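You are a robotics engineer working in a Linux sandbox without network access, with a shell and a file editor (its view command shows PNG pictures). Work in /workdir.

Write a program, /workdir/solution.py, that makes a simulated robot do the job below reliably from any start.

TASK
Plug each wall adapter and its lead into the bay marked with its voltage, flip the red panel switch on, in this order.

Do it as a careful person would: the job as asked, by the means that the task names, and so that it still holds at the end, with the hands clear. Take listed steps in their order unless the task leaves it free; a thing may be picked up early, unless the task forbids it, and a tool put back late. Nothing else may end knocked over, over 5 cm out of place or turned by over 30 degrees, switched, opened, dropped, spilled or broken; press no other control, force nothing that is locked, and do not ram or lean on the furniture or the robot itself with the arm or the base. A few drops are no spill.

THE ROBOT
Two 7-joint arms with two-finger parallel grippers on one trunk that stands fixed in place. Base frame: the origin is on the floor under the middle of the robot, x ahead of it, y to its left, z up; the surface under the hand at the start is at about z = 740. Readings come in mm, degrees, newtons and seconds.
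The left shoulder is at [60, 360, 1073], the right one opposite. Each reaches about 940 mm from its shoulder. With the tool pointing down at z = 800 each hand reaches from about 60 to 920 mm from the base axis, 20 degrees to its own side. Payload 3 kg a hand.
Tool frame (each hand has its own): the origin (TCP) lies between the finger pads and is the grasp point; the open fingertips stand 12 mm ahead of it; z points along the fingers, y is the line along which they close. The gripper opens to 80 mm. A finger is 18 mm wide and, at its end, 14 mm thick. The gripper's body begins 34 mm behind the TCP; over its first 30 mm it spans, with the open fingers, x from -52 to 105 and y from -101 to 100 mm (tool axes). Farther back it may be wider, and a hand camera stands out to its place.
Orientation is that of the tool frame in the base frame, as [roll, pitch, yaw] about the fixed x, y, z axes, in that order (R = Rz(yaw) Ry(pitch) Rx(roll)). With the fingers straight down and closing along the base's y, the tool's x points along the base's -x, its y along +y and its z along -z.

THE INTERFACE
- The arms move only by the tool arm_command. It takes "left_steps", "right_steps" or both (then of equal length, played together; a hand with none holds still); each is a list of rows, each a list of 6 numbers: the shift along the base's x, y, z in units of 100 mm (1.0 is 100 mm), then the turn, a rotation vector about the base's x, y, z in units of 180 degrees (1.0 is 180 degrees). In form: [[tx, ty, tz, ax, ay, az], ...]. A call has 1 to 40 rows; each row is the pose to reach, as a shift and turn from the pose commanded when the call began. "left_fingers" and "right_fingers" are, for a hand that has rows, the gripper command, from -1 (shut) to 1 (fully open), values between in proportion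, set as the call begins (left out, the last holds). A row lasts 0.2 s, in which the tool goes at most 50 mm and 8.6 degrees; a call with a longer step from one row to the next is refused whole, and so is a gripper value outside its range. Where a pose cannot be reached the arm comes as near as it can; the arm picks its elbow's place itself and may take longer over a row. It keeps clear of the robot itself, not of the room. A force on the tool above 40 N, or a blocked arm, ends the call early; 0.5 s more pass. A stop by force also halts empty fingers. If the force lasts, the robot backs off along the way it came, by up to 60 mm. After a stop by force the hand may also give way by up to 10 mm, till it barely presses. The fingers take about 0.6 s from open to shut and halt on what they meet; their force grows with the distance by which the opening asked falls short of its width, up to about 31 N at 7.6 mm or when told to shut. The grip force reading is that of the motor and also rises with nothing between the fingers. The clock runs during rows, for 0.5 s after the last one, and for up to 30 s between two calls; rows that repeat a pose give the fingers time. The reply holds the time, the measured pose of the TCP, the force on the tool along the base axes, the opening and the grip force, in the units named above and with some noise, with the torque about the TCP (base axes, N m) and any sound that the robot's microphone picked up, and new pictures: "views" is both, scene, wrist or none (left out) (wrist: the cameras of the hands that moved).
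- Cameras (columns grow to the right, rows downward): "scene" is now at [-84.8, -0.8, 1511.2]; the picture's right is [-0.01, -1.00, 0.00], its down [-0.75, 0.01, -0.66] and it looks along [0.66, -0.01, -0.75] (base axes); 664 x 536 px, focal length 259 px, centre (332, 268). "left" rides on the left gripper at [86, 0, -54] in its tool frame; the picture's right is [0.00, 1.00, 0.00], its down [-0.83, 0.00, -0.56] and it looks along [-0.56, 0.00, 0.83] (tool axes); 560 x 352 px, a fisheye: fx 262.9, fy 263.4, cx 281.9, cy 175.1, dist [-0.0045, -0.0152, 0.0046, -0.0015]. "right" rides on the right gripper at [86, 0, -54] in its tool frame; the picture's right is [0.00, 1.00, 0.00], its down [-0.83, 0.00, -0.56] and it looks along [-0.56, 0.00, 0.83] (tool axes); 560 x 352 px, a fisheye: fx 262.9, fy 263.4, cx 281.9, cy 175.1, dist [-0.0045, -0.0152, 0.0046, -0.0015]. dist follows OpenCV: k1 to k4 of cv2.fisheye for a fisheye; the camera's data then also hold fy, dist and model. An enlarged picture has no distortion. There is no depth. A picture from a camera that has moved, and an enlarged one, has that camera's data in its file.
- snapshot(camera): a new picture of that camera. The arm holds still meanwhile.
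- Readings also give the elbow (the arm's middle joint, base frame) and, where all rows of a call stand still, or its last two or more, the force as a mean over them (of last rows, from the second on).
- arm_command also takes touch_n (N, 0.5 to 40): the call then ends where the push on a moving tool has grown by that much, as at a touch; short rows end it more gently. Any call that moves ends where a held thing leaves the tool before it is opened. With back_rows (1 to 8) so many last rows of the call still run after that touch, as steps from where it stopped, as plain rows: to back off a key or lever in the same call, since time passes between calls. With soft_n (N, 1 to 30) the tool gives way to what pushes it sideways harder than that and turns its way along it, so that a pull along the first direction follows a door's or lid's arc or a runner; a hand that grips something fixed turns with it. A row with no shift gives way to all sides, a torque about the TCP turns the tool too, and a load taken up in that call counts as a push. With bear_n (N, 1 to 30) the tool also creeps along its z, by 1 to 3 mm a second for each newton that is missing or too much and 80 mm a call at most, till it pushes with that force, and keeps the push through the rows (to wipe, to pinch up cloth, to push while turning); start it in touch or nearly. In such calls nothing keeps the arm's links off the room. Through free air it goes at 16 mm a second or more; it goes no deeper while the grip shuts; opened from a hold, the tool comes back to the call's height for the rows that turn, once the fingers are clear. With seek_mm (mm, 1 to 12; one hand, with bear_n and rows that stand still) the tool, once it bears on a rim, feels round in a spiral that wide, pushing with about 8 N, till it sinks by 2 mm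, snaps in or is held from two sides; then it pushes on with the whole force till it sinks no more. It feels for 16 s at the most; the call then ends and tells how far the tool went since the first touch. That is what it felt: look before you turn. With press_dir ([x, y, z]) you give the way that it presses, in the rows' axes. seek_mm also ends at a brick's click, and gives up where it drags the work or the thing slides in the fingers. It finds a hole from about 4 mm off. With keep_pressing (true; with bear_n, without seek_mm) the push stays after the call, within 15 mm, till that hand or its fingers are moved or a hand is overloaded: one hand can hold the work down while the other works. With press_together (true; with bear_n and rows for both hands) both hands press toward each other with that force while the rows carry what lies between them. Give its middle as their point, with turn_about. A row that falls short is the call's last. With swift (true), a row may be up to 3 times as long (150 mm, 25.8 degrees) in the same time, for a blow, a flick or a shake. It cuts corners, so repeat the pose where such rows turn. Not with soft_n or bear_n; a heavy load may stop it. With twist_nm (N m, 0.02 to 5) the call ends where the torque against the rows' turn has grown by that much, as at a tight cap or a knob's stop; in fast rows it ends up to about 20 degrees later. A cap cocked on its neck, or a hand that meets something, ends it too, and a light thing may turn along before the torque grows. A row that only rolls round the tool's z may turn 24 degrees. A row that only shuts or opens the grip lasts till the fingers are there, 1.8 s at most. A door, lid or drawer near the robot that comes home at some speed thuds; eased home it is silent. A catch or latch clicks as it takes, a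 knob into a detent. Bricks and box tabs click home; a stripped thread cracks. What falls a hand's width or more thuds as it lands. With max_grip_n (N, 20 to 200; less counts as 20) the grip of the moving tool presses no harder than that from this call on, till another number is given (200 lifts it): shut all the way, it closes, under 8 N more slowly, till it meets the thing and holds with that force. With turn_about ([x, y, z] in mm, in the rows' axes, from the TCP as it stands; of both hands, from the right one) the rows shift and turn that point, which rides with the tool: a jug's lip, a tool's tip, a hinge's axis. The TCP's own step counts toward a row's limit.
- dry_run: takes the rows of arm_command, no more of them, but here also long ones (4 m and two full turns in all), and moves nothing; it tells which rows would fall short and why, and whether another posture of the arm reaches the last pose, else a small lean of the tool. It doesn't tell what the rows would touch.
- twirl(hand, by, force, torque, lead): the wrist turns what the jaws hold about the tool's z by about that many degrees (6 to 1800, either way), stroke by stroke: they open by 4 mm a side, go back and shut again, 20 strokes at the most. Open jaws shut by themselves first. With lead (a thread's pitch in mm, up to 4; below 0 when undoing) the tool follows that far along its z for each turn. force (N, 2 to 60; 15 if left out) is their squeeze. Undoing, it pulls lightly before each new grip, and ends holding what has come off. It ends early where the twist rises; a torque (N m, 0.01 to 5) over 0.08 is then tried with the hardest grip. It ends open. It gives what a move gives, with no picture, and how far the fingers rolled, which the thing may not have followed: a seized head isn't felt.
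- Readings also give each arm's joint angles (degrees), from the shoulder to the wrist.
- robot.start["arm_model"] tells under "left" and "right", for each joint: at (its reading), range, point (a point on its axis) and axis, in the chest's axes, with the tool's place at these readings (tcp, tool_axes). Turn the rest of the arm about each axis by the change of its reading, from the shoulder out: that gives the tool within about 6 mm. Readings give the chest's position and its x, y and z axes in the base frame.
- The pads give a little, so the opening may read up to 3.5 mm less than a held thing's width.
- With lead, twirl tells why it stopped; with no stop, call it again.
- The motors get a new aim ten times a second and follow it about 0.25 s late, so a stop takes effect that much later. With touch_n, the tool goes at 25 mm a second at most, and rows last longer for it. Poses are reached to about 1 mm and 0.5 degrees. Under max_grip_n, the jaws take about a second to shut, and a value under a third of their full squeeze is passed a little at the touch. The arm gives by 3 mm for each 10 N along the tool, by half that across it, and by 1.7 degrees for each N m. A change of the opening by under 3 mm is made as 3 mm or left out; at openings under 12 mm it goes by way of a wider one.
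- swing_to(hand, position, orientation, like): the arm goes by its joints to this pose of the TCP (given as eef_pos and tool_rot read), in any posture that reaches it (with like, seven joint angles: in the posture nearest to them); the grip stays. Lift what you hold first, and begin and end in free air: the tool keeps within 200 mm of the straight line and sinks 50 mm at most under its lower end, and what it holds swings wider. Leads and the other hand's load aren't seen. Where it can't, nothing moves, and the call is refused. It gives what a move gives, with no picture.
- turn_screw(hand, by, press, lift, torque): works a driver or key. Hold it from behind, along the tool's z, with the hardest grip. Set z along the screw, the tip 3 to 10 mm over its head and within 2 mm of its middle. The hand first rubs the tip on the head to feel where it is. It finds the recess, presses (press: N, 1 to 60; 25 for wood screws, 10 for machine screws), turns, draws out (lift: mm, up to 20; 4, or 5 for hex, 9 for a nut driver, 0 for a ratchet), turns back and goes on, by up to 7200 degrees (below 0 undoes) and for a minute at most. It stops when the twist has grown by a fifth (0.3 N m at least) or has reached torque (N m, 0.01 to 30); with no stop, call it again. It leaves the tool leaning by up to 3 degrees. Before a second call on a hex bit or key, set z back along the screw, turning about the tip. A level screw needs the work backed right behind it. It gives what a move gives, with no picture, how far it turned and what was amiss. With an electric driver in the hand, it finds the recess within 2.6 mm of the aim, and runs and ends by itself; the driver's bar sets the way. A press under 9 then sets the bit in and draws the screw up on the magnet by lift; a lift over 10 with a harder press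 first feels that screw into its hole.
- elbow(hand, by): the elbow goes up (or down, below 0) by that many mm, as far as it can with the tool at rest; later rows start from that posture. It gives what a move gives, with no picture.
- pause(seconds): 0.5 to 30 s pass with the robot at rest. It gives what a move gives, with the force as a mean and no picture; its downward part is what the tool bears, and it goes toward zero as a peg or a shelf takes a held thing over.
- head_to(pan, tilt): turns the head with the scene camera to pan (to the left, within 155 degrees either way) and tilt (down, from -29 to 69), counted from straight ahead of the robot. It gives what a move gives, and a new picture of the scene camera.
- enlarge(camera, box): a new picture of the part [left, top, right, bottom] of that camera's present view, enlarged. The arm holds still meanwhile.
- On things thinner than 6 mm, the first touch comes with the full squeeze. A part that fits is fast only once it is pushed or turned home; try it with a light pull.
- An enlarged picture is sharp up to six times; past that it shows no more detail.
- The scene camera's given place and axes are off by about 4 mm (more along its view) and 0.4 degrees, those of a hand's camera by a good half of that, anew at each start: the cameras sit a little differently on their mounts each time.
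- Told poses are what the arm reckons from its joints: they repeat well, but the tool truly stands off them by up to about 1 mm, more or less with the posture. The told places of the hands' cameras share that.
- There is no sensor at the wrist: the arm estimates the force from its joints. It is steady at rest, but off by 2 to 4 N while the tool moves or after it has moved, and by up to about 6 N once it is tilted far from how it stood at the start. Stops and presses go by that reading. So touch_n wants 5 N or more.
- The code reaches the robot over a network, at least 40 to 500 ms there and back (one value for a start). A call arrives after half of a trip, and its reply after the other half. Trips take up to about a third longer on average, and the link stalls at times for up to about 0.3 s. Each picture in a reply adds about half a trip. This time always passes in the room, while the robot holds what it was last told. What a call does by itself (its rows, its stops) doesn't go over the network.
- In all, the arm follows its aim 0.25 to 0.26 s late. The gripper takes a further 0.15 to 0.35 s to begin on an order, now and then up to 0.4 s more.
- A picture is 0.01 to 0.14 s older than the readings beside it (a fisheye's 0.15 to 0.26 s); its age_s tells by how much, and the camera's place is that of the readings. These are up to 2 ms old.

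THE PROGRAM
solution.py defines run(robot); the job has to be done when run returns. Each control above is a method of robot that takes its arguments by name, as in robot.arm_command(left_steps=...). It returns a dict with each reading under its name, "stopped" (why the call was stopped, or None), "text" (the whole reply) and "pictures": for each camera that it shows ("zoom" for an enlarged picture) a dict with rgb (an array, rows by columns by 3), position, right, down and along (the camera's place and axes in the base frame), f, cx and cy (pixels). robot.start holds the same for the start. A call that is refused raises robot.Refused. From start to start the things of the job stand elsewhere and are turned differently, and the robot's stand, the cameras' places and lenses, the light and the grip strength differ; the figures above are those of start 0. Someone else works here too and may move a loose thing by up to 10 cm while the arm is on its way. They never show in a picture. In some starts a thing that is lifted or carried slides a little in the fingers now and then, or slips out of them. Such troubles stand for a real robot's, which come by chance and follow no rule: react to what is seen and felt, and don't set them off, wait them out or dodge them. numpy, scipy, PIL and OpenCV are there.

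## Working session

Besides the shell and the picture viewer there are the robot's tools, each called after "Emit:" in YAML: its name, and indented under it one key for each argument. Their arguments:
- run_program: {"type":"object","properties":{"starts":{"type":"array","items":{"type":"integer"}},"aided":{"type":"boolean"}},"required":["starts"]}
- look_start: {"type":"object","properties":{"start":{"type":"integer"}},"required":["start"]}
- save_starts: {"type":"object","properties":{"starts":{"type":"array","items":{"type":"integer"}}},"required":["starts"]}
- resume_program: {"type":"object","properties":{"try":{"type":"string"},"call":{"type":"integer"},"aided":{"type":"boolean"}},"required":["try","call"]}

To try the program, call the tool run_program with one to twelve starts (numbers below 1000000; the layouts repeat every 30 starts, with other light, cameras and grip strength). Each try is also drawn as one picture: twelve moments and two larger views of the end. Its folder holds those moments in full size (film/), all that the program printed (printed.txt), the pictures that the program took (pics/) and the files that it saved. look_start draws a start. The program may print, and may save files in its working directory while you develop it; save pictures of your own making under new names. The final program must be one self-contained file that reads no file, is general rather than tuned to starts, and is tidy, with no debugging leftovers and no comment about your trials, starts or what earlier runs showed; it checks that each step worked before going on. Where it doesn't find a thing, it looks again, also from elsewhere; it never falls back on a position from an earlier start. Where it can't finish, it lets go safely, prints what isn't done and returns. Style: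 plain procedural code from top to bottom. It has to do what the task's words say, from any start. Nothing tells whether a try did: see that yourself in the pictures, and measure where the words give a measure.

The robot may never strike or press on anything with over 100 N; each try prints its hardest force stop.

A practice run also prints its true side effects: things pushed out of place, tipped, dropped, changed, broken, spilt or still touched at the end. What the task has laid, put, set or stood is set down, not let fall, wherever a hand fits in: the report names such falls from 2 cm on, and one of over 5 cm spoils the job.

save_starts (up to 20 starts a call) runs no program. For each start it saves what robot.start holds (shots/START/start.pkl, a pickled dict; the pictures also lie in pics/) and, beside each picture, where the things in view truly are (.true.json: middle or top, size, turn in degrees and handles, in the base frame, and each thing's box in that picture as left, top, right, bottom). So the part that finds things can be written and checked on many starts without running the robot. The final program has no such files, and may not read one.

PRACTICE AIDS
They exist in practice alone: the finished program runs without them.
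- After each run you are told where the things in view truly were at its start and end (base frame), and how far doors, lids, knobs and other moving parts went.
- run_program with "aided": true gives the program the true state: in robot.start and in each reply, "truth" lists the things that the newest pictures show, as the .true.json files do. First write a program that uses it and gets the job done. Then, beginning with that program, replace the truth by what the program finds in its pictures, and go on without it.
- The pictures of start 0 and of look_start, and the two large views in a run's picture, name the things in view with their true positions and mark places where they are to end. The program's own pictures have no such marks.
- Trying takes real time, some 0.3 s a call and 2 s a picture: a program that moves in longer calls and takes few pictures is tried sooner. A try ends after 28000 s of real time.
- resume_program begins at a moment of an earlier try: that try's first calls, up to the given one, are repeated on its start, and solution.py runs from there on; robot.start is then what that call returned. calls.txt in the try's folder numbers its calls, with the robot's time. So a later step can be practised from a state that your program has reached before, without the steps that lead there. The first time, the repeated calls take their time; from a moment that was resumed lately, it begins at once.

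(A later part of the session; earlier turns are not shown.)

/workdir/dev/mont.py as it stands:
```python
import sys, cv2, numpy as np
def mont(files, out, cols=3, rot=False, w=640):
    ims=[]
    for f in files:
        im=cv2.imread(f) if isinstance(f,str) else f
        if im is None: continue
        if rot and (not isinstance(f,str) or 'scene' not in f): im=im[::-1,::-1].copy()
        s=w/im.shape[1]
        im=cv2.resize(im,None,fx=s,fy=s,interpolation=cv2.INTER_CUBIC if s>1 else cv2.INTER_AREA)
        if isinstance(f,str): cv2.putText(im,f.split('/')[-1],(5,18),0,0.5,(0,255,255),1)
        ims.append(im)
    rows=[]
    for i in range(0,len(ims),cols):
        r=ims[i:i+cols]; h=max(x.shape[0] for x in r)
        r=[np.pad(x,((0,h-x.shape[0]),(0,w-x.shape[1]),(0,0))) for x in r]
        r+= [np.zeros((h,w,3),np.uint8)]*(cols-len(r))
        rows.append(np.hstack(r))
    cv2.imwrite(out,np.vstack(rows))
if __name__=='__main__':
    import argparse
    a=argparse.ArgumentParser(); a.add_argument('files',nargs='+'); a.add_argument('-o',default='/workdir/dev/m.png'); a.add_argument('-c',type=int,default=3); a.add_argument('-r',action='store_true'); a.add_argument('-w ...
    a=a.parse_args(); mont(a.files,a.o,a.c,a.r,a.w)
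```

Emit:
run_program:
  starts: [90,101,98,105,106,109,160,107,91,94,95,108]

```text
start 90: the program ran to its end; ended at 516 s after 309 calls; force stops 0; side effects: none; picture: runs/026_start90/film.png
truly, at the start (base frame, mm): five volt lead middle [434.0, 205.0, 743.0]; five volt wall adapter middle [553.0, 208.0, 754.0], turned -104.0 degrees; five volt barrel plug middle [556.0, 149.0, 745.0], turned -104.0 degrees; nine volt lead middle [449.0, 331.0, 743.0]; nine volt wall adapter middle [563.0, 362.0, 754.0], turned -90.0 degrees; nine volt barrel plug middle [581.0, 306.0, 745.0], turned -90.0 degrees; twelve volt lead middle [432.0, 35.0, 744.0]; twelve volt wall adapter middle [538.0, 88.0, 754.0], turned -79.0 degrees; twelve volt barrel plug middle [566.0, 36.0, 746.0], turned -79.0 degrees; fifteen volt lead middle [483.0, -204.0, 743.0]; fifteen volt wall adapter middle [601.0, -193.0, 754.0], turned -100.0 degrees; fifteen volt barrel plug middle [609.0, -251.0, 745.0], turned -100.0 degrees; nineteen volt lead middle [490.0, -14.0, 744.0]; nineteen volt wall adapter middle [608.0, -30.0, 754.0], turned -113.0 degrees; nineteen volt barrel plug middle [603.0, -88.0, 745.0], turned -113.0 degrees; red panel switch middle [674.0, -237.0, 792.0], turned to -25.0 degrees (shut -25.0, open 25.0)
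truly, at the end (base frame, mm): five volt lead middle [553.0, 304.0, 759.0]; five volt wall adapter middle [664.0, 324.0, 780.0], turned -90.0 degrees; five volt barrel plug middle [682.0, 272.0, 780.0], turned -89.0 degrees; nine volt lead middle [553.0, 195.0, 759.0]; nine volt wall adapter middle [664.0, 212.0, 780.0], turned -90.0 degrees; nine volt barrel plug middle [682.0, 160.0, 780.0], turned -91.0 degrees; twelve volt lead middle [568.0, 37.0, 758.0]; twelve volt wall adapter middle [664.0, 100.0, 780.0], turned -90.0 degrees; twelve volt barrel plug middle [682.0, 48.0, 779.0], turned -91.0 degrees; fifteen volt lead middle [552.0, -41.0, 760.0]; fifteen volt wall adapter middle [664.0, -12.0, 780.0], turned -90.0 degrees; fifteen volt barrel plug middle [682.0, -64.0, 780.0], turned -90.0 degrees; nineteen volt lead middle [600.0, -90.0, 763.0]; nineteen volt wall adapter middle [664.0, -124.0, 780.0], turned -90.0 degrees; nineteen volt barrel plug middle [682.0, -176.0, 780.0], turned -90.0 degrees; red panel switch middle [674.0, -237.0, 812.0], turned to 24.9 degrees (shut -25.0, open 25.0)
truly, parts that move: red panel switch turns from -25 (shut) to 25 (open) degrees: -25 at the start, -25 to 24.9 on the way, 24.9 at the end
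Done: all is plugged in and the switch is on

start 101: the program ran to its end; ended at 508 s after 295 calls; force stops 0; side effects: none; picture: runs/026_start101/film.png
truly, at the start (base frame, mm): five volt lead middle [320.0, 153.0, 743.0]; five volt wall adapter middle [438.0, 171.0, 754.0], turned -97.0 degrees; five volt barrel plug middle [449.0, 114.0, 745.0], turned -97.0 degrees; nine volt lead middle [403.0, 312.0, 743.0]; nine volt wall adapter middle [519.0, 288.0, 754.0], turned -117.0 degrees; nine volt barrel plug middle [510.0, 230.0, 745.0], turned -117.0 degrees; twelve volt lead middle [323.0, 26.0, 743.0]; twelve volt wall adapter middle [439.0, 51.0, 754.0], turned -94.0 degrees; twelve volt barrel plug middle [453.0, -6.0, 745.0], turned -94.0 degrees; fifteen volt lead middle [380.0, -326.0, 743.0]; fifteen volt wall adapter middle [462.0, -240.0, 754.0], turned -59.0 degrees; fifteen volt barrel plug middle [506.0, -279.0, 745.0], turned -59.0 degrees; nineteen volt lead middle [332.0, -86.0, 743.0]; nineteen volt wall adapter middle [447.0, -57.0, 754.0], turned -92.0 degrees; nineteen volt barrel plug middle [463.0, -114.0, 745.0], turned -92.0 degrees; red panel switch middle [574.0, -287.0, 792.0], turned to -25.0 degrees (shut -25.0, open 25.0)
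truly, at the end (base frame, mm): five volt lead middle [453.0, 255.0, 759.0]; five volt wall adapter middle [564.0, 274.0, 780.0], turned -90.0 degrees; five volt barrel plug middle [582.0, 222.0, 780.0], turned -90.0 degrees; nine volt lead middle [455.0, 149.0, 759.0]; nine volt wall adapter middle [564.0, 162.0, 779.0], turned -90.0 degrees; nine volt barrel plug middle [582.0, 110.0, 780.0], turned -91.0 degrees; twelve volt lead middle [453.0, 33.0, 759.0]; twelve volt wall adapter middle [564.0, 50.0, 780.0], turned -90.0 degrees; twelve volt barrel plug middle [582.0, -2.0, 780.0], turned -90.0 degrees; fifteen volt lead middle [453.0, -82.0, 759.0]; fifteen volt wall adapter middle [564.0, -62.0, 780.0], turned -90.0 degrees; fifteen volt barrel plug middle [582.0, -114.0, 780.0], turned -90.0 degrees; nineteen volt lead middle [453.0, -192.0, 759.0]; nineteen volt wall adapter middle [564.0, -174.0, 780.0], turned -90.0 degrees; nineteen volt barrel plug middle [582.0, -226.0, 780.0], turned -90.0 degrees; red panel switch middle [574.0, -287.0, 812.0], turned to 24.9 degrees (shut -25.0, open 25.0)
truly, parts that move: red panel switch turns from -25 (shut) to 25 (open) degrees: -25 at the start, -25 to 24.9 on the way, 24.9 at the end
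Done: all is plugged in and the switch is on

start 98: the program ran to its end; ended at 474 s after 295 calls; force stops 0; side effects: none; picture: runs/026_start98/film.png
truly, at the start (base frame, mm): five volt lead middle [356.0, 142.0, 743.0]; five volt wall adapter middle [458.0, 202.0, 754.0], turned -75.0 degrees; five volt barrel plug middle [490.0, 153.0, 745.0], turned -75.0 degrees; nine volt lead middle [366.0, 381.0, 743.0]; nine volt wall adapter middle [483.0, 360.0, 754.0], turned -116.0 degrees; nine volt barrel plug middle [474.0, 302.0, 745.0], turned -116.0 degrees; twelve volt lead middle [360.0, 45.0, 743.0]; twelve volt wall adapter middle [467.0, 96.0, 754.0], turned -81.0 degrees; twelve volt barrel plug middle [494.0, 43.0, 745.0], turned -81.0 degrees; fifteen volt lead middle [371.0, -231.0, 743.0]; fifteen volt wall adapter middle [484.0, -195.0, 754.0], turned -88.0 degrees; fifteen volt barrel plug middle [504.0, -250.0, 745.0], turned -88.0 degrees; nineteen volt lead middle [383.0, -71.0, 743.0]; nineteen volt wall adapter middle [488.0, -14.0, 754.0], turned -77.0 degrees; nineteen volt barrel plug middle [517.0, -65.0, 745.0], turned -77.0 degrees; red panel switch middle [574.0, -237.0, 792.0], turned to -25.0 degrees (shut -25.0, open 25.0)
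truly, at the end (base frame, mm): five volt lead middle [453.0, 305.0, 759.0]; five volt wall adapter middle [565.0, 324.0, 780.0], turned -90.0 degrees; five volt barrel plug middle [582.0, 272.0, 780.0], turned -90.0 degrees; nine volt lead middle [453.0, 195.0, 759.0]; nine volt wall adapter middle [565.0, 212.0, 780.0], turned -90.0 degrees; nine volt barrel plug middle [582.0, 160.0, 780.0], turned -90.0 degrees; twelve volt lead middle [453.0, 81.0, 759.0]; twelve volt wall adapter middle [564.0, 100.0, 780.0], turned -90.0 degrees; twelve volt barrel plug middle [582.0, 48.0, 780.0], turned -89.0 degrees; fifteen volt lead middle [453.0, -31.0, 759.0]; fifteen volt wall adapter middle [564.0, -12.0, 780.0], turned -90.0 degrees; fifteen volt barrel plug middle [582.0, -64.0, 780.0], turned -90.0 degrees; nineteen volt lead middle [453.0, -141.0, 759.0]; nineteen volt wall adapter middle [564.0, -124.0, 780.0], turned -90.0 degrees; nineteen volt barrel plug middle [582.0, -176.0, 780.0], turned -91.0 degrees; red panel switch middle [574.0, -237.0, 812.0], turned to 24.9 degrees (shut -25.0, open 25.0)
truly, parts that move: red panel switch turns from -25 (shut) to 25 (open) degrees: -25 at the start, -25 to 24.9 on the way, 24.9 at the end
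Done: all is plugged in and the switch is on

start 105: the program ran to its end; ended at 514 s after 309 calls; force stops 0; side effects: none; picture: runs/026_start105/film.png
truly, at the start (base frame, mm): five volt lead middle [383.0, 240.0, 743.0]; five volt wall adapter middle [501.0, 255.0, 754.0], turned -98.0 degrees; five volt barrel plug middle [510.0, 197.0, 745.0], turned -98.0 degrees; nine volt lead middle [438.0, 320.0, 743.0]; nine volt wall adapter middle [541.0, 380.0, 754.0], turned -75.0 degrees; nine volt barrel plug middle [572.0, 331.0, 745.0], turned -75.0 degrees; twelve volt lead middle [432.0, 114.0, 743.0]; twelve volt wall adapter middle [548.0, 143.0, 754.0], turned -91.0 degrees; twelve volt barrel plug middle [564.0, 87.0, 745.0], turned -91.0 degrees; fifteen volt lead middle [424.0, -115.0, 743.0]; fifteen volt wall adapter middle [542.0, -132.0, 754.0], turned -114.0 degrees; fifteen volt barrel plug middle [535.0, -191.0, 745.0], turned -114.0 degrees; nineteen volt lead middle [404.0, -10.0, 743.0]; nineteen volt wall adapter middle [521.0, 10.0, 754.0], turned -95.0 degrees; nineteen volt barrel plug middle [533.0, -47.0, 745.0], turned -95.0 degrees; red panel switch middle [624.0, -187.0, 792.0], turned to -25.0 degrees (shut -25.0, open 25.0)
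truly, at the end (base frame, mm): five volt lead middle [503.0, 357.0, 759.0]; five volt wall adapter middle [614.0, 374.0, 780.0], turned -91.0 degrees; five volt barrel plug middle [632.0, 322.0, 780.0], turned -90.0 degrees; nine volt lead middle [504.0, 246.0, 759.0]; nine volt wall adapter middle [614.0, 262.0, 780.0], turned -90.0 degrees; nine volt barrel plug middle [632.0, 210.0, 780.0], turned -90.0 degrees; twelve volt lead middle [503.0, 133.0, 759.0]; twelve volt wall adapter middle [615.0, 150.0, 780.0], turned -90.0 degrees; twelve volt barrel plug middle [632.0, 98.0, 780.0], turned -91.0 degrees; fifteen volt lead middle [503.0, 21.0, 759.0]; fifteen volt wall adapter middle [614.0, 38.0, 780.0], turned -90.0 degrees; fifteen volt barrel plug middle [632.0, -14.0, 780.0], turned -90.0 degrees; nineteen volt lead middle [503.0, -92.0, 759.0]; nineteen volt wall adapter middle [614.0, -74.0, 780.0], turned -90.0 degrees; nineteen volt barrel plug middle [632.0, -126.0, 780.0], turned -90.0 degrees; red panel switch middle [624.0, -187.0, 812.0], turned to 24.9 degrees (shut -25.0, open 25.0)
truly, parts that move: red panel switch turns from -25 (shut) to 25 (open) degrees: -25 at the start, -25 to 24.9 on the way, 24.9 at the end
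Done: all is plugged in and the switch is on

start 106: the program ran to its end; ended at 557 s after 309 calls; force stops 0; side effects: none; picture: runs/026_start106/film.png
truly, at the start (base frame, mm): five volt lead middle [326.0, 192.0, 743.0]; five volt wall adapter middle [444.0, 208.0, 754.0], turned -98.0 degrees; five volt barrel plug middle [454.0, 150.0, 745.0], turned -98.0 degrees; nine volt lead middle [378.0, 255.0, 744.0]; nine volt wall adapter middle [480.0, 315.0, 754.0], turned -75.0 degrees; nine volt barrel plug middle [512.0, 265.0, 745.0], turned -76.0 degrees; twelve volt lead middle [376.0, 55.0, 743.0]; twelve volt wall adapter middle [490.0, 91.0, 754.0], turned -88.0 degrees; twelve volt barrel plug middle [509.0, 36.0, 745.0], turned -88.0 degrees; fifteen volt lead middle [393.0, -256.0, 743.0]; fifteen volt wall adapter middle [476.0, -171.0, 754.0], turned -60.0 degrees; fifteen volt barrel plug middle [519.0, -210.0, 745.0], turned -60.0 degrees; nineteen volt lead middle [414.0, -101.0, 743.0]; nineteen volt wall adapter middle [508.0, -28.0, 754.0], turned -68.0 degrees; nineteen volt barrel plug middle [545.0, -73.0, 745.0], turned -68.0 degrees; red panel switch middle [574.0, -237.0, 792.0], turned to -25.0 degrees (shut -25.0, open 25.0)
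truly, at the end (base frame, mm): five volt lead middle [511.0, 238.0, 771.0]; five volt wall adapter middle [564.0, 323.0, 780.0], turned -89.0 degrees; five volt barrel plug middle [582.0, 272.0, 780.0], turned -89.0 degrees; nine volt lead middle [468.0, 223.0, 756.0]; nine volt wall adapter middle [565.0, 212.0, 780.0], turned -90.0 degrees; nine volt barrel plug middle [582.0, 160.0, 780.0], turned -90.0 degrees; twelve volt lead middle [453.0, 83.0, 759.0]; twelve volt wall adapter middle [565.0, 100.0, 780.0], turned -90.0 degrees; twelve volt barrel plug middle [582.0, 48.0, 780.0], turned -90.0 degrees; fifteen volt lead middle [453.0, -32.0, 759.0]; fifteen volt wall adapter middle [564.0, -12.0, 780.0], turned -90.0 degrees; fifteen volt barrel plug middle [582.0, -64.0, 780.0], turned -90.0 degrees; nineteen volt lead middle [453.0, -141.0, 759.0]; nineteen volt wall adapter middle [564.0, -124.0, 780.0], turned -90.0 degrees; nineteen volt barrel plug middle [582.0, -176.0, 780.0], turned -90.0 degrees; red panel switch middle [574.0, -237.0, 812.0], turned to 24.9 degrees (shut -25.0, open 25.0)
truly, parts that move: red panel switch turns from -25 (shut) to 25 (open) degrees: -25 at the start, -25 to 24.9 on the way, 24.9 at the end
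Done: all is plugged in and the switch is on

start 109: the program ran to its end; ended at 516 s after 309 calls; force stops 0; side effects: none; picture: runs/026_start109/film.png
truly, at the start (base frame, mm): five volt lead middle [507.0, 94.0, 743.0]; five volt wall adapter middle [611.0, 153.0, 754.0], turned -76.0 degrees; five volt barrel plug middle [641.0, 103.0, 745.0], turned -76.0 degrees; nine volt lead middle [546.0, 298.0, 743.0]; nine volt wall adapter middle [665.0, 297.0, 754.0], turned -106.0 degrees; nine volt barrel plug middle [667.0, 239.0, 745.0], turned -106.0 degrees; twelve volt lead middle [514.0, 8.0, 743.0]; twelve volt wall adapter middle [627.0, 44.0, 754.0], turned -87.0 degrees; twelve volt barrel plug middle [647.0, -11.0, 745.0], turned -87.0 degrees; fifteen volt lead middle [568.0, -300.0, 743.0]; fifteen volt wall adapter middle [675.0, -247.0, 754.0], turned -79.0 degrees; fifteen volt barrel plug middle [703.0, -299.0, 745.0], turned -79.0 degrees; nineteen volt lead middle [551.0, -110.0, 743.0]; nineteen volt wall adapter middle [670.0, -101.0, 754.0], turned -101.0 degrees; nineteen volt barrel plug middle [676.0, -160.0, 745.0], turned -101.0 degrees; red panel switch middle [724.0, -287.0, 792.0], turned to -25.0 degrees (shut -25.0, open 25.0)
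truly, at the end (base frame, mm): five volt lead middle [603.0, 256.0, 759.0]; five volt wall adapter middle [714.0, 274.0, 780.0], turned -90.0 degrees; five volt barrel plug middle [732.0, 222.0, 780.0], turned -90.0 degrees; nine volt lead middle [604.0, 146.0, 759.0]; nine volt wall adapter middle [714.0, 162.0, 780.0], turned -90.0 degrees; nine volt barrel plug middle [732.0, 110.0, 780.0], turned -90.0 degrees; twelve volt lead middle [603.0, 32.0, 759.0]; twelve volt wall adapter middle [714.0, 50.0, 780.0], turned -90.0 degrees; twelve volt barrel plug middle [732.0, -2.0, 780.0], turned -90.0 degrees; fifteen volt lead middle [603.0, -80.0, 759.0]; fifteen volt wall adapter middle [714.0, -62.0, 780.0], turned -90.0 degrees; fifteen volt barrel plug middle [732.0, -114.0, 780.0], turned -90.0 degrees; nineteen volt lead middle [603.0, -190.0, 759.0]; nineteen volt wall adapter middle [714.0, -174.0, 780.0], turned -90.0 degrees; nineteen volt barrel plug middle [732.0, -226.0, 780.0], turned -90.0 degrees; red panel switch middle [724.0, -287.0, 812.0], turned to 24.9 degrees (shut -25.0, open 25.0)
truly, parts that move: red panel switch turns from -25 (shut) to 25 (open) degrees: -25 at the start, -25 to 24.9 on the way, 24.9 at the end
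Done: all is plugged in and the switch is on

start 160: the program ran to its end; ended at 577 s after 338 calls; force stops 0; side effects: none; picture: runs/026_start160/film.png
truly, at the start (base frame, mm): five volt lead middle [504.0, 124.0, 743.0]; five volt wall adapter middle [614.0, 170.0, 754.0], turned -83.0 degrees; five volt barrel plug middle [639.0, 117.0, 745.0], turned -83.0 degrees; nine volt lead middle [411.0, 268.0, 743.0]; nine volt wall adapter middle [528.0, 288.0, 754.0], turned -96.0 degrees; nine volt barrel plug middle [540.0, 230.0, 745.0], turned -96.0 degrees; twelve volt lead middle [463.0, -2.0, 743.0]; twelve volt wall adapter middle [569.0, 53.0, 754.0], turned -78.0 degrees; twelve volt barrel plug middle [597.0, 2.0, 745.0], turned -78.0 degrees; fifteen volt lead middle [478.0, -251.0, 743.0]; fifteen volt wall adapter middle [592.0, -218.0, 754.0], turned -89.0 degrees; fifteen volt barrel plug middle [610.0, -274.0, 745.0], turned -89.0 degrees; nineteen volt lead middle [509.0, -193.0, 744.0]; nineteen volt wall adapter middle [579.0, -97.0, 754.0], turned -52.0 degrees; nineteen volt barrel plug middle [628.0, -132.0, 745.0], turned -52.0 degrees; red panel switch middle [674.0, -287.0, 792.0], turned to -25.0 degrees (shut -25.0, open 25.0)
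truly, at the end (base frame, mm): five volt lead middle [553.0, 255.0, 759.0]; five volt wall adapter middle [665.0, 274.0, 780.0], turned -90.0 degrees; five volt barrel plug middle [682.0, 222.0, 780.0], turned -90.0 degrees; nine volt lead middle [553.0, 146.0, 759.0]; nine volt wall adapter middle [665.0, 162.0, 780.0], turned -90.0 degrees; nine volt barrel plug middle [682.0, 110.0, 780.0], turned -91.0 degrees; twelve volt lead middle [553.0, 32.0, 759.0]; twelve volt wall adapter middle [664.0, 49.0, 780.0], turned -90.0 degrees; twelve volt barrel plug middle [682.0, -2.0, 780.0], turned -90.0 degrees; fifteen volt lead middle [560.0, -111.0, 770.0]; fifteen volt wall adapter middle [664.0, -62.0, 780.0], turned -90.0 degrees; fifteen volt barrel plug middle [681.0, -114.0, 780.0], turned -90.0 degrees; nineteen volt lead middle [581.0, -155.0, 757.0]; nineteen volt wall adapter middle [664.0, -174.0, 780.0], turned -90.0 degrees; nineteen volt barrel plug middle [682.0, -226.0, 780.0], turned -91.0 degrees; red panel switch middle [674.0, -287.0, 812.0], turned to 24.9 degrees (shut -25.0, open 25.0)
truly, parts that move: red panel switch turns from -25 (shut) to 25 (open) degrees: -25 at the start, -25 to 24.9 on the way, 24.9 at the end
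Trouble with the adapter for bay 3 from the switch: it slipped out of the fingers
Done: all is plugged in and the switch is on

start 107: the program ran to its end; ended at 521 s after 299 calls; force stops 0; side effects: none; picture: runs/026_start107/film.png
truly, at the start (base frame, mm): five volt lead middle [452.0, 133.0, 743.0]; five volt wall adapter middle [569.0, 154.0, 754.0], turned -95.0 degrees; five volt barrel plug middle [581.0, 96.0, 745.0], turned -95.0 degrees; nine volt lead middle [366.0, 227.0, 742.0]; nine volt wall adapter middle [478.0, 268.0, 754.0], turned -85.0 degrees; nine volt barrel plug middle [500.0, 214.0, 745.0], turned -85.0 degrees; twelve volt lead middle [447.0, 6.0, 743.0]; twelve volt wall adapter middle [559.0, 46.0, 754.0], turned -86.0 degrees; twelve volt barrel plug middle [581.0, -8.0, 745.0], turned -86.0 degrees; fifteen volt lead middle [447.0, -171.0, 744.0]; fifteen volt wall adapter middle [563.0, -204.0, 754.0], turned -124.0 degrees; fifteen volt barrel plug middle [544.0, -261.0, 745.0], turned -113.0 degrees; nineteen volt lead middle [466.0, -144.0, 744.0]; nineteen volt wall adapter middle [562.0, -75.0, 754.0], turned -70.0 degrees; nineteen volt barrel plug middle [599.0, -121.0, 745.0], turned -70.0 degrees; red panel switch middle [674.0, -287.0, 792.0], turned to -25.0 degrees (shut -25.0, open 25.0)
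truly, at the end (base frame, mm): five volt lead middle [553.0, 256.0, 759.0]; five volt wall adapter middle [664.0, 274.0, 780.0], turned -90.0 degrees; five volt barrel plug middle [682.0, 222.0, 780.0], turned -91.0 degrees; nine volt lead middle [553.0, 145.0, 759.0]; nine volt wall adapter middle [664.0, 162.0, 780.0], turned -90.0 degrees; nine volt barrel plug middle [682.0, 110.0, 780.0], turned -90.0 degrees; twelve volt lead middle [553.0, 32.0, 759.0]; twelve volt wall adapter middle [664.0, 49.0, 780.0], turned -90.0 degrees; twelve volt barrel plug middle [682.0, -2.0, 780.0], turned -90.0 degrees; fifteen volt lead middle [558.0, -106.0, 773.0]; fifteen volt wall adapter middle [664.0, -62.0, 780.0], turned -90.0 degrees; fifteen volt barrel plug middle [682.0, -114.0, 780.0], turned -90.0 degrees; nineteen volt lead middle [564.0, -167.0, 759.0]; nineteen volt wall adapter middle [664.0, -174.0, 780.0], turned -90.0 degrees; nineteen volt barrel plug middle [682.0, -226.0, 780.0], turned -90.0 degrees; red panel switch middle [674.0, -287.0, 812.0], turned to 24.9 degrees (shut -25.0, open 25.0)
truly, parts that move: red panel switch turns from -25 (shut) to 25 (open) degrees: -25 at the start, -25 to 24.9 on the way, 24.9 at the end
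Done: all is plugged in and the switch is on

start 91: the program ran to its end; ended at 545 s after 309 calls; force stops 0; side effects: none; picture: runs/026_start91/film.png
truly, at the start (base frame, mm): five volt lead middle [419.0, 170.0, 743.0]; five volt wall adapter middle [534.0, 200.0, 754.0], turned -91.0 degrees; five volt barrel plug middle [551.0, 144.0, 745.0], turned -91.0 degrees; nine volt lead middle [478.0, 277.0, 743.0]; nine volt wall adapter middle [563.0, 360.0, 754.0], turned -61.0 degrees; nine volt barrel plug middle [605.0, 320.0, 745.0], turned -61.0 degrees; twelve volt lead middle [501.0, 58.0, 743.0]; twelve volt wall adapter middle [614.0, 95.0, 754.0], turned -87.0 degrees; twelve volt barrel plug middle [635.0, 40.0, 745.0], turned -87.0 degrees; fifteen volt lead middle [489.0, -163.0, 744.0]; fifteen volt wall adapter middle [613.0, -178.0, 754.0], turned -113.0 degrees; fifteen volt barrel plug middle [597.0, -234.0, 745.0], turned -107.0 degrees; nineteen volt lead middle [475.0, -117.0, 744.0]; nineteen volt wall adapter middle [579.0, -58.0, 754.0], turned -76.0 degrees; nineteen volt barrel plug middle [609.0, -108.0, 745.0], turned -76.0 degrees; red panel switch middle [674.0, -237.0, 792.0], turned to -25.0 degrees (shut -25.0, open 25.0)
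truly, at the end (base frame, mm): five volt lead middle [553.0, 306.0, 759.0]; five volt wall adapter middle [664.0, 324.0, 780.0], turned -90.0 degrees; five volt barrel plug middle [682.0, 272.0, 780.0], turned -91.0 degrees; nine volt lead middle [553.0, 195.0, 759.0]; nine volt wall adapter middle [665.0, 212.0, 780.0], turned -90.0 degrees; nine volt barrel plug middle [682.0, 160.0, 780.0], turned -90.0 degrees; twelve volt lead middle [553.0, 82.0, 759.0]; twelve volt wall adapter middle [664.0, 100.0, 780.0], turned -90.0 degrees; twelve volt barrel plug middle [682.0, 48.0, 780.0], turned -90.0 degrees; fifteen volt lead middle [557.0, -54.0, 774.0]; fifteen volt wall adapter middle [664.0, -12.0, 780.0], turned -90.0 degrees; fifteen volt barrel plug middle [682.0, -64.0, 780.0], turned -90.0 degrees; nineteen volt lead middle [569.0, -110.0, 760.0]; nineteen volt wall adapter middle [664.0, -124.0, 780.0], turned -90.0 degrees; nineteen volt barrel plug middle [682.0, -176.0, 780.0], turned -91.0 degrees; red panel switch middle [674.0, -237.0, 812.0], turned to 24.9 degrees (shut -25.0, open 25.0)
truly, parts that move: red panel switch turns from -25 (shut) to 25 (open) degrees: -25 at the start, -25 to 24.9 on the way, 24.9 at the end
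Done: all is plugged in and the switch is on

start 94: the program ran to its end; ended at 509 s after 295 calls; force stops 0; side effects: none; picture: runs/026_start94/film.png
truly, at the start (base frame, mm): five volt lead middle [342.0, 133.0, 743.0]; five volt wall adapter middle [457.0, 164.0, 754.0], turned -90.0 degrees; five volt barrel plug middle [475.0, 108.0, 745.0], turned -90.0 degrees; nine volt lead middle [409.0, 307.0, 743.0]; nine volt wall adapter middle [527.0, 317.0, 754.0], turned -101.0 degrees; nine volt barrel plug middle [534.0, 258.0, 745.0], turned -101.0 degrees; twelve volt lead middle [410.0, 37.0, 743.0]; twelve volt wall adapter middle [527.0, 60.0, 754.0], turned -94.0 degrees; twelve volt barrel plug middle [541.0, 3.0, 745.0], turned -94.0 degrees; fifteen volt lead middle [418.0, -224.0, 743.0]; fifteen volt wall adapter middle [534.0, -251.0, 754.0], turned -119.0 degrees; fifteen volt barrel plug middle [523.0, -308.0, 745.0], turned -119.0 degrees; nineteen volt lead middle [421.0, -65.0, 743.0]; nineteen volt wall adapter middle [539.0, -52.0, 754.0], turned -99.0 degrees; nineteen volt barrel plug middle [548.0, -110.0, 745.0], turned -99.0 degrees; red panel switch middle [624.0, -287.0, 792.0], turned to -25.0 degrees (shut -25.0, open 25.0)
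truly, at the end (base frame, mm): five volt lead middle [503.0, 256.0, 759.0]; five volt wall adapter middle [614.0, 274.0, 780.0], turned -90.0 degrees; five volt barrel plug middle [632.0, 222.0, 780.0], turned -90.0 degrees; nine volt lead middle [504.0, 146.0, 759.0]; nine volt wall adapter middle [614.0, 162.0, 780.0], turned -90.0 degrees; nine volt barrel plug middle [632.0, 110.0, 780.0], turned -90.0 degrees; twelve volt lead middle [503.0, 33.0, 759.0]; twelve volt wall adapter middle [614.0, 50.0, 780.0], turned -90.0 degrees; twelve volt barrel plug middle [632.0, -2.0, 780.0], turned -90.0 degrees; fifteen volt lead middle [503.0, -77.0, 759.0]; fifteen volt wall adapter middle [614.0, -62.0, 780.0], turned -90.0 degrees; fifteen volt barrel plug middle [632.0, -114.0, 780.0], turned -91.0 degrees; nineteen volt lead middle [503.0, -191.0, 759.0]; nineteen volt wall adapter middle [614.0, -174.0, 780.0], turned -90.0 degrees; nineteen volt barrel plug middle [632.0, -226.0, 780.0], turned -90.0 degrees; red panel switch middle [624.0, -287.0, 812.0], turned to 24.9 degrees (shut -25.0, open 25.0)
truly, parts that move: red panel switch turns from -25 (shut) to 25 (open) degrees: -25 at the start, -25 to 24.9 on the way, 24.9 at the end
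Done: all is plugged in and the switch is on

start 95: the program ran to its end; ended at 496 s after 323 calls; force stops 0; side effects: none; picture: runs/026_start95/film.png
truly, at the start (base frame, mm): five volt lead middle [395.0, 71.0, 743.0]; five volt wall adapter middle [484.0, 150.0, 754.0], turned -64.0 degrees; five volt barrel plug middle [525.0, 108.0, 745.0], turned -64.0 degrees; nine volt lead middle [460.0, 245.0, 743.0]; nine volt wall adapter middle [579.0, 248.0, 754.0], turned -104.0 degrees; nine volt barrel plug middle [583.0, 190.0, 745.0], turned -104.0 degrees; twelve volt lead middle [494.0, 19.0, 743.0]; twelve volt wall adapter middle [607.0, 54.0, 754.0], turned -88.0 degrees; twelve volt barrel plug middle [627.0, -1.0, 745.0], turned -88.0 degrees; fifteen volt lead middle [452.0, -229.0, 743.0]; fifteen volt wall adapter middle [570.0, -211.0, 754.0], turned -97.0 degrees; fifteen volt barrel plug middle [581.0, -268.0, 745.0], turned -97.0 degrees; nineteen volt lead middle [517.0, -134.0, 743.0]; nineteen volt wall adapter middle [614.0, -65.0, 754.0], turned -70.0 degrees; nineteen volt barrel plug middle [650.0, -111.0, 745.0], turned -70.0 degrees; red panel switch middle [674.0, -287.0, 792.0], turned to -25.0 degrees (shut -25.0, open 25.0)
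truly, at the end (base frame, mm): five volt lead middle [553.0, 256.0, 759.0]; five volt wall adapter middle [665.0, 274.0, 780.0], turned -90.0 degrees; five volt barrel plug middle [682.0, 222.0, 780.0], turned -90.0 degrees; nine volt lead middle [553.0, 146.0, 759.0]; nine volt wall adapter middle [664.0, 162.0, 780.0], turned -90.0 degrees; nine volt barrel plug middle [682.0, 110.0, 780.0], turned -90.0 degrees; twelve volt lead middle [553.0, 32.0, 759.0]; twelve volt wall adapter middle [665.0, 50.0, 780.0], turned -90.0 degrees; twelve volt barrel plug middle [682.0, -2.0, 780.0], turned -90.0 degrees; fifteen volt lead middle [553.0, -80.0, 759.0]; fifteen volt wall adapter middle [664.0, -62.0, 780.0], turned -90.0 degrees; fifteen volt barrel plug middle [682.0, -114.0, 780.0], turned -90.0 degrees; nineteen volt lead middle [553.0, -192.0, 759.0]; nineteen volt wall adapter middle [664.0, -174.0, 780.0], turned -90.0 degrees; nineteen volt barrel plug middle [682.0, -226.0, 780.0], turned -90.0 degrees; red panel switch middle [674.0, -287.0, 812.0], turned to 24.9 degrees (shut -25.0, open 25.0)
truly, parts that move: red panel switch turns from -25 (shut) to 25 (open) degrees: -25 at the start, -25 to 24.9 on the way, 24.9 at the end
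Done: all is plugged in and the switch is on

start 108: the program ran to its end; ended at 506 s after 296 calls; force stops 0; side effects: none; picture: runs/026_start108/film.png
truly, at the start (base frame, mm): five volt lead middle [468.0, 137.0, 743.0]; five volt wall adapter middle [568.0, 202.0, 754.0], turned -72.0 degrees; five volt barrel plug middle [602.0, 154.0, 745.0], turned -72.0 degrees; nine volt lead middle [490.0, 317.0, 743.0]; nine volt wall adapter middle [592.0, 379.0, 754.0], turned -74.0 degrees; nine volt barrel plug middle [624.0, 330.0, 745.0], turned -74.0 degrees; twelve volt lead middle [451.0, 57.0, 743.0]; twelve volt wall adapter middle [564.0, 96.0, 754.0], turned -87.0 degrees; twelve volt barrel plug middle [585.0, 41.0, 745.0], turned -87.0 degrees; fifteen volt lead middle [491.0, -218.0, 743.0]; fifteen volt wall adapter middle [606.0, -188.0, 754.0], turned -91.0 degrees; fifteen volt barrel plug middle [624.0, -244.0, 745.0], turned -91.0 degrees; nineteen volt lead middle [451.0, -75.0, 743.0]; nineteen volt wall adapter middle [570.0, -76.0, 754.0], turned -106.0 degrees; nineteen volt barrel plug middle [571.0, -134.0, 745.0], turned -106.0 degrees; red panel switch middle [674.0, -237.0, 792.0], turned to -25.0 degrees (shut -25.0, open 25.0)
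truly, at the end (base frame, mm): five volt lead middle [553.0, 306.0, 759.0]; five volt wall adapter middle [665.0, 324.0, 780.0], turned -90.0 degrees; five volt barrel plug middle [682.0, 272.0, 780.0], turned -91.0 degrees; nine volt lead middle [553.0, 196.0, 759.0]; nine volt wall adapter middle [664.0, 212.0, 779.0], turned -90.0 degrees; nine volt barrel plug middle [682.0, 160.0, 780.0], turned -91.0 degrees; twelve volt lead middle [553.0, 82.0, 759.0]; twelve volt wall adapter middle [664.0, 99.0, 780.0], turned -89.0 degrees; twelve volt barrel plug middle [682.0, 48.0, 780.0], turned -91.0 degrees; fifteen volt lead middle [553.0, -31.0, 759.0]; fifteen volt wall adapter middle [664.0, -12.0, 780.0], turned -90.0 degrees; fifteen volt barrel plug middle [682.0, -64.0, 780.0], turned -90.0 degrees; nineteen volt lead middle [553.0, -142.0, 759.0]; nineteen volt wall adapter middle [664.0, -124.0, 780.0], turned -90.0 degrees; nineteen volt barrel plug middle [682.0, -176.0, 780.0], turned -90.0 degrees; red panel switch middle [674.0, -237.0, 812.0], turned to 24.9 degrees (shut -25.0, open 25.0)
truly, parts that move: red panel switch turns from -25 (shut) to 25 (open) degrees: -25 at the start, -25 to 24.9 on the way, 24.9 at the end
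Done: all is plugged in and the switch is on
```

```bash
cd /workdir && f() { ls runs/$1/pics/*_zoom.png | sort -t/ -k4 -n | tail -3; }; python3 dev/mont.py $(f 026_start160) $(f 026_start106) -c 3 -w 560 && cmp solution.py dev/final_a.py && grep -n -E "open\(|import (os|pickle|json)|truth" solution.py; echo checked; cat runs/020_*/printed.txt runs/026_*/printed.txt | sort | uniq -c
```

```text
checked
     22 Done: all is plugged in and the switch is on
      1 Trouble with the adapter for bay 2 from the switch: it slipped out of the fingers
      1 Trouble with the adapter for bay 3 from the switch: it slipped out of the fingers
      2 Trouble with the adapter for bay 4 from the switch: it slipped out of the fingers
      1 Trouble with the plug for bay 2 from the switch: it didn't snap home
```

View /workdir/dev/m.png

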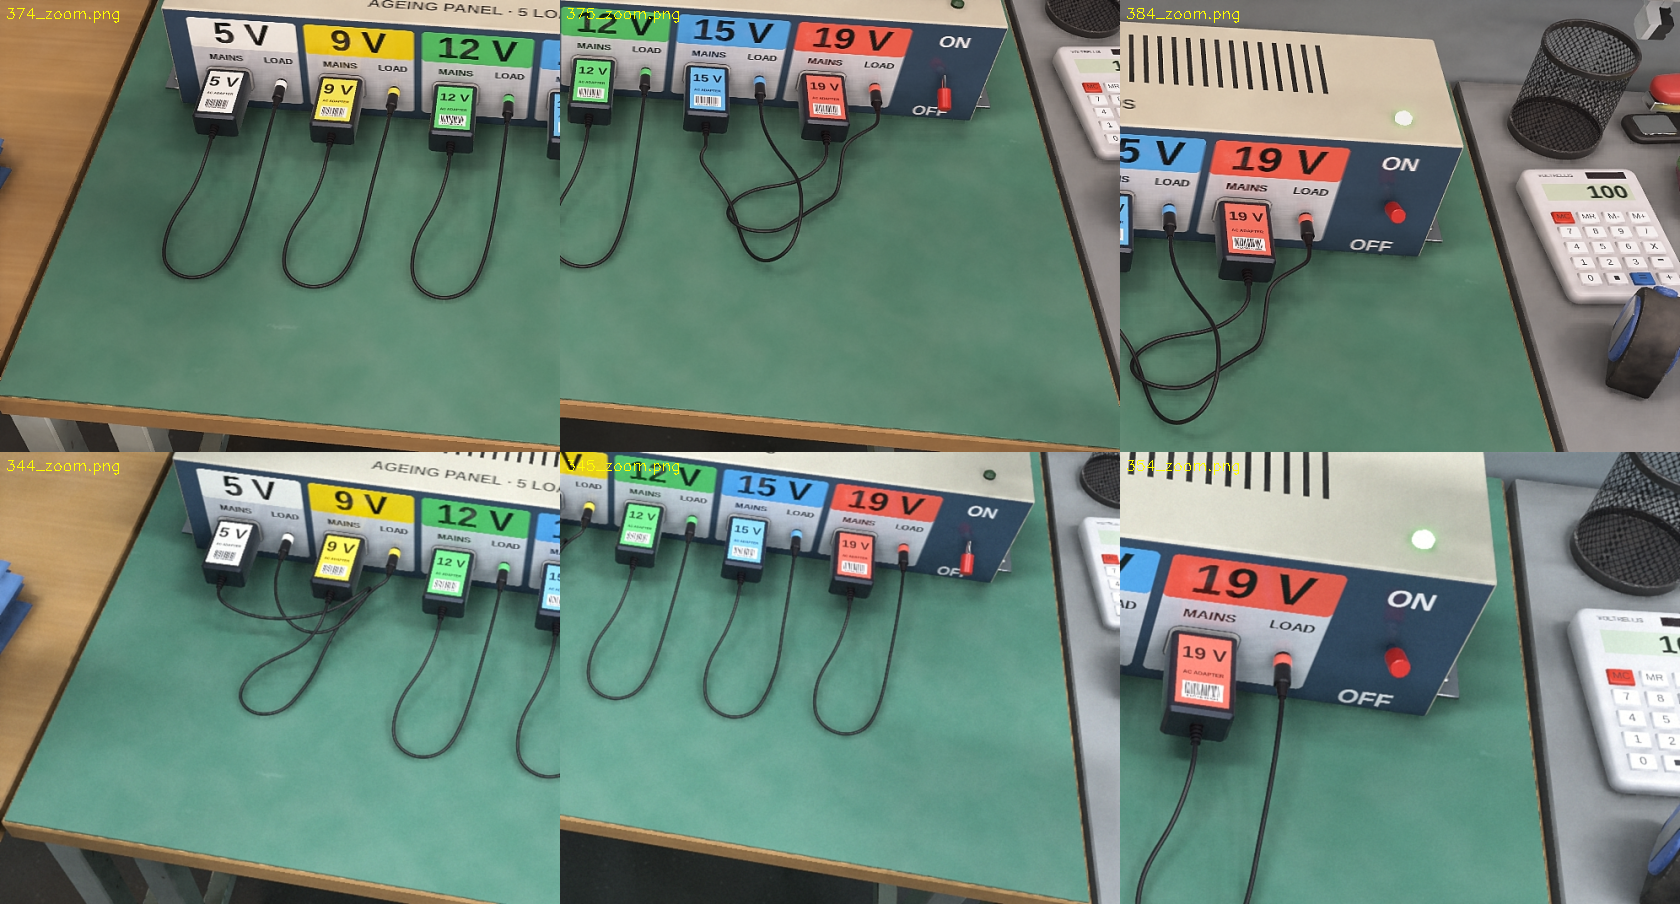

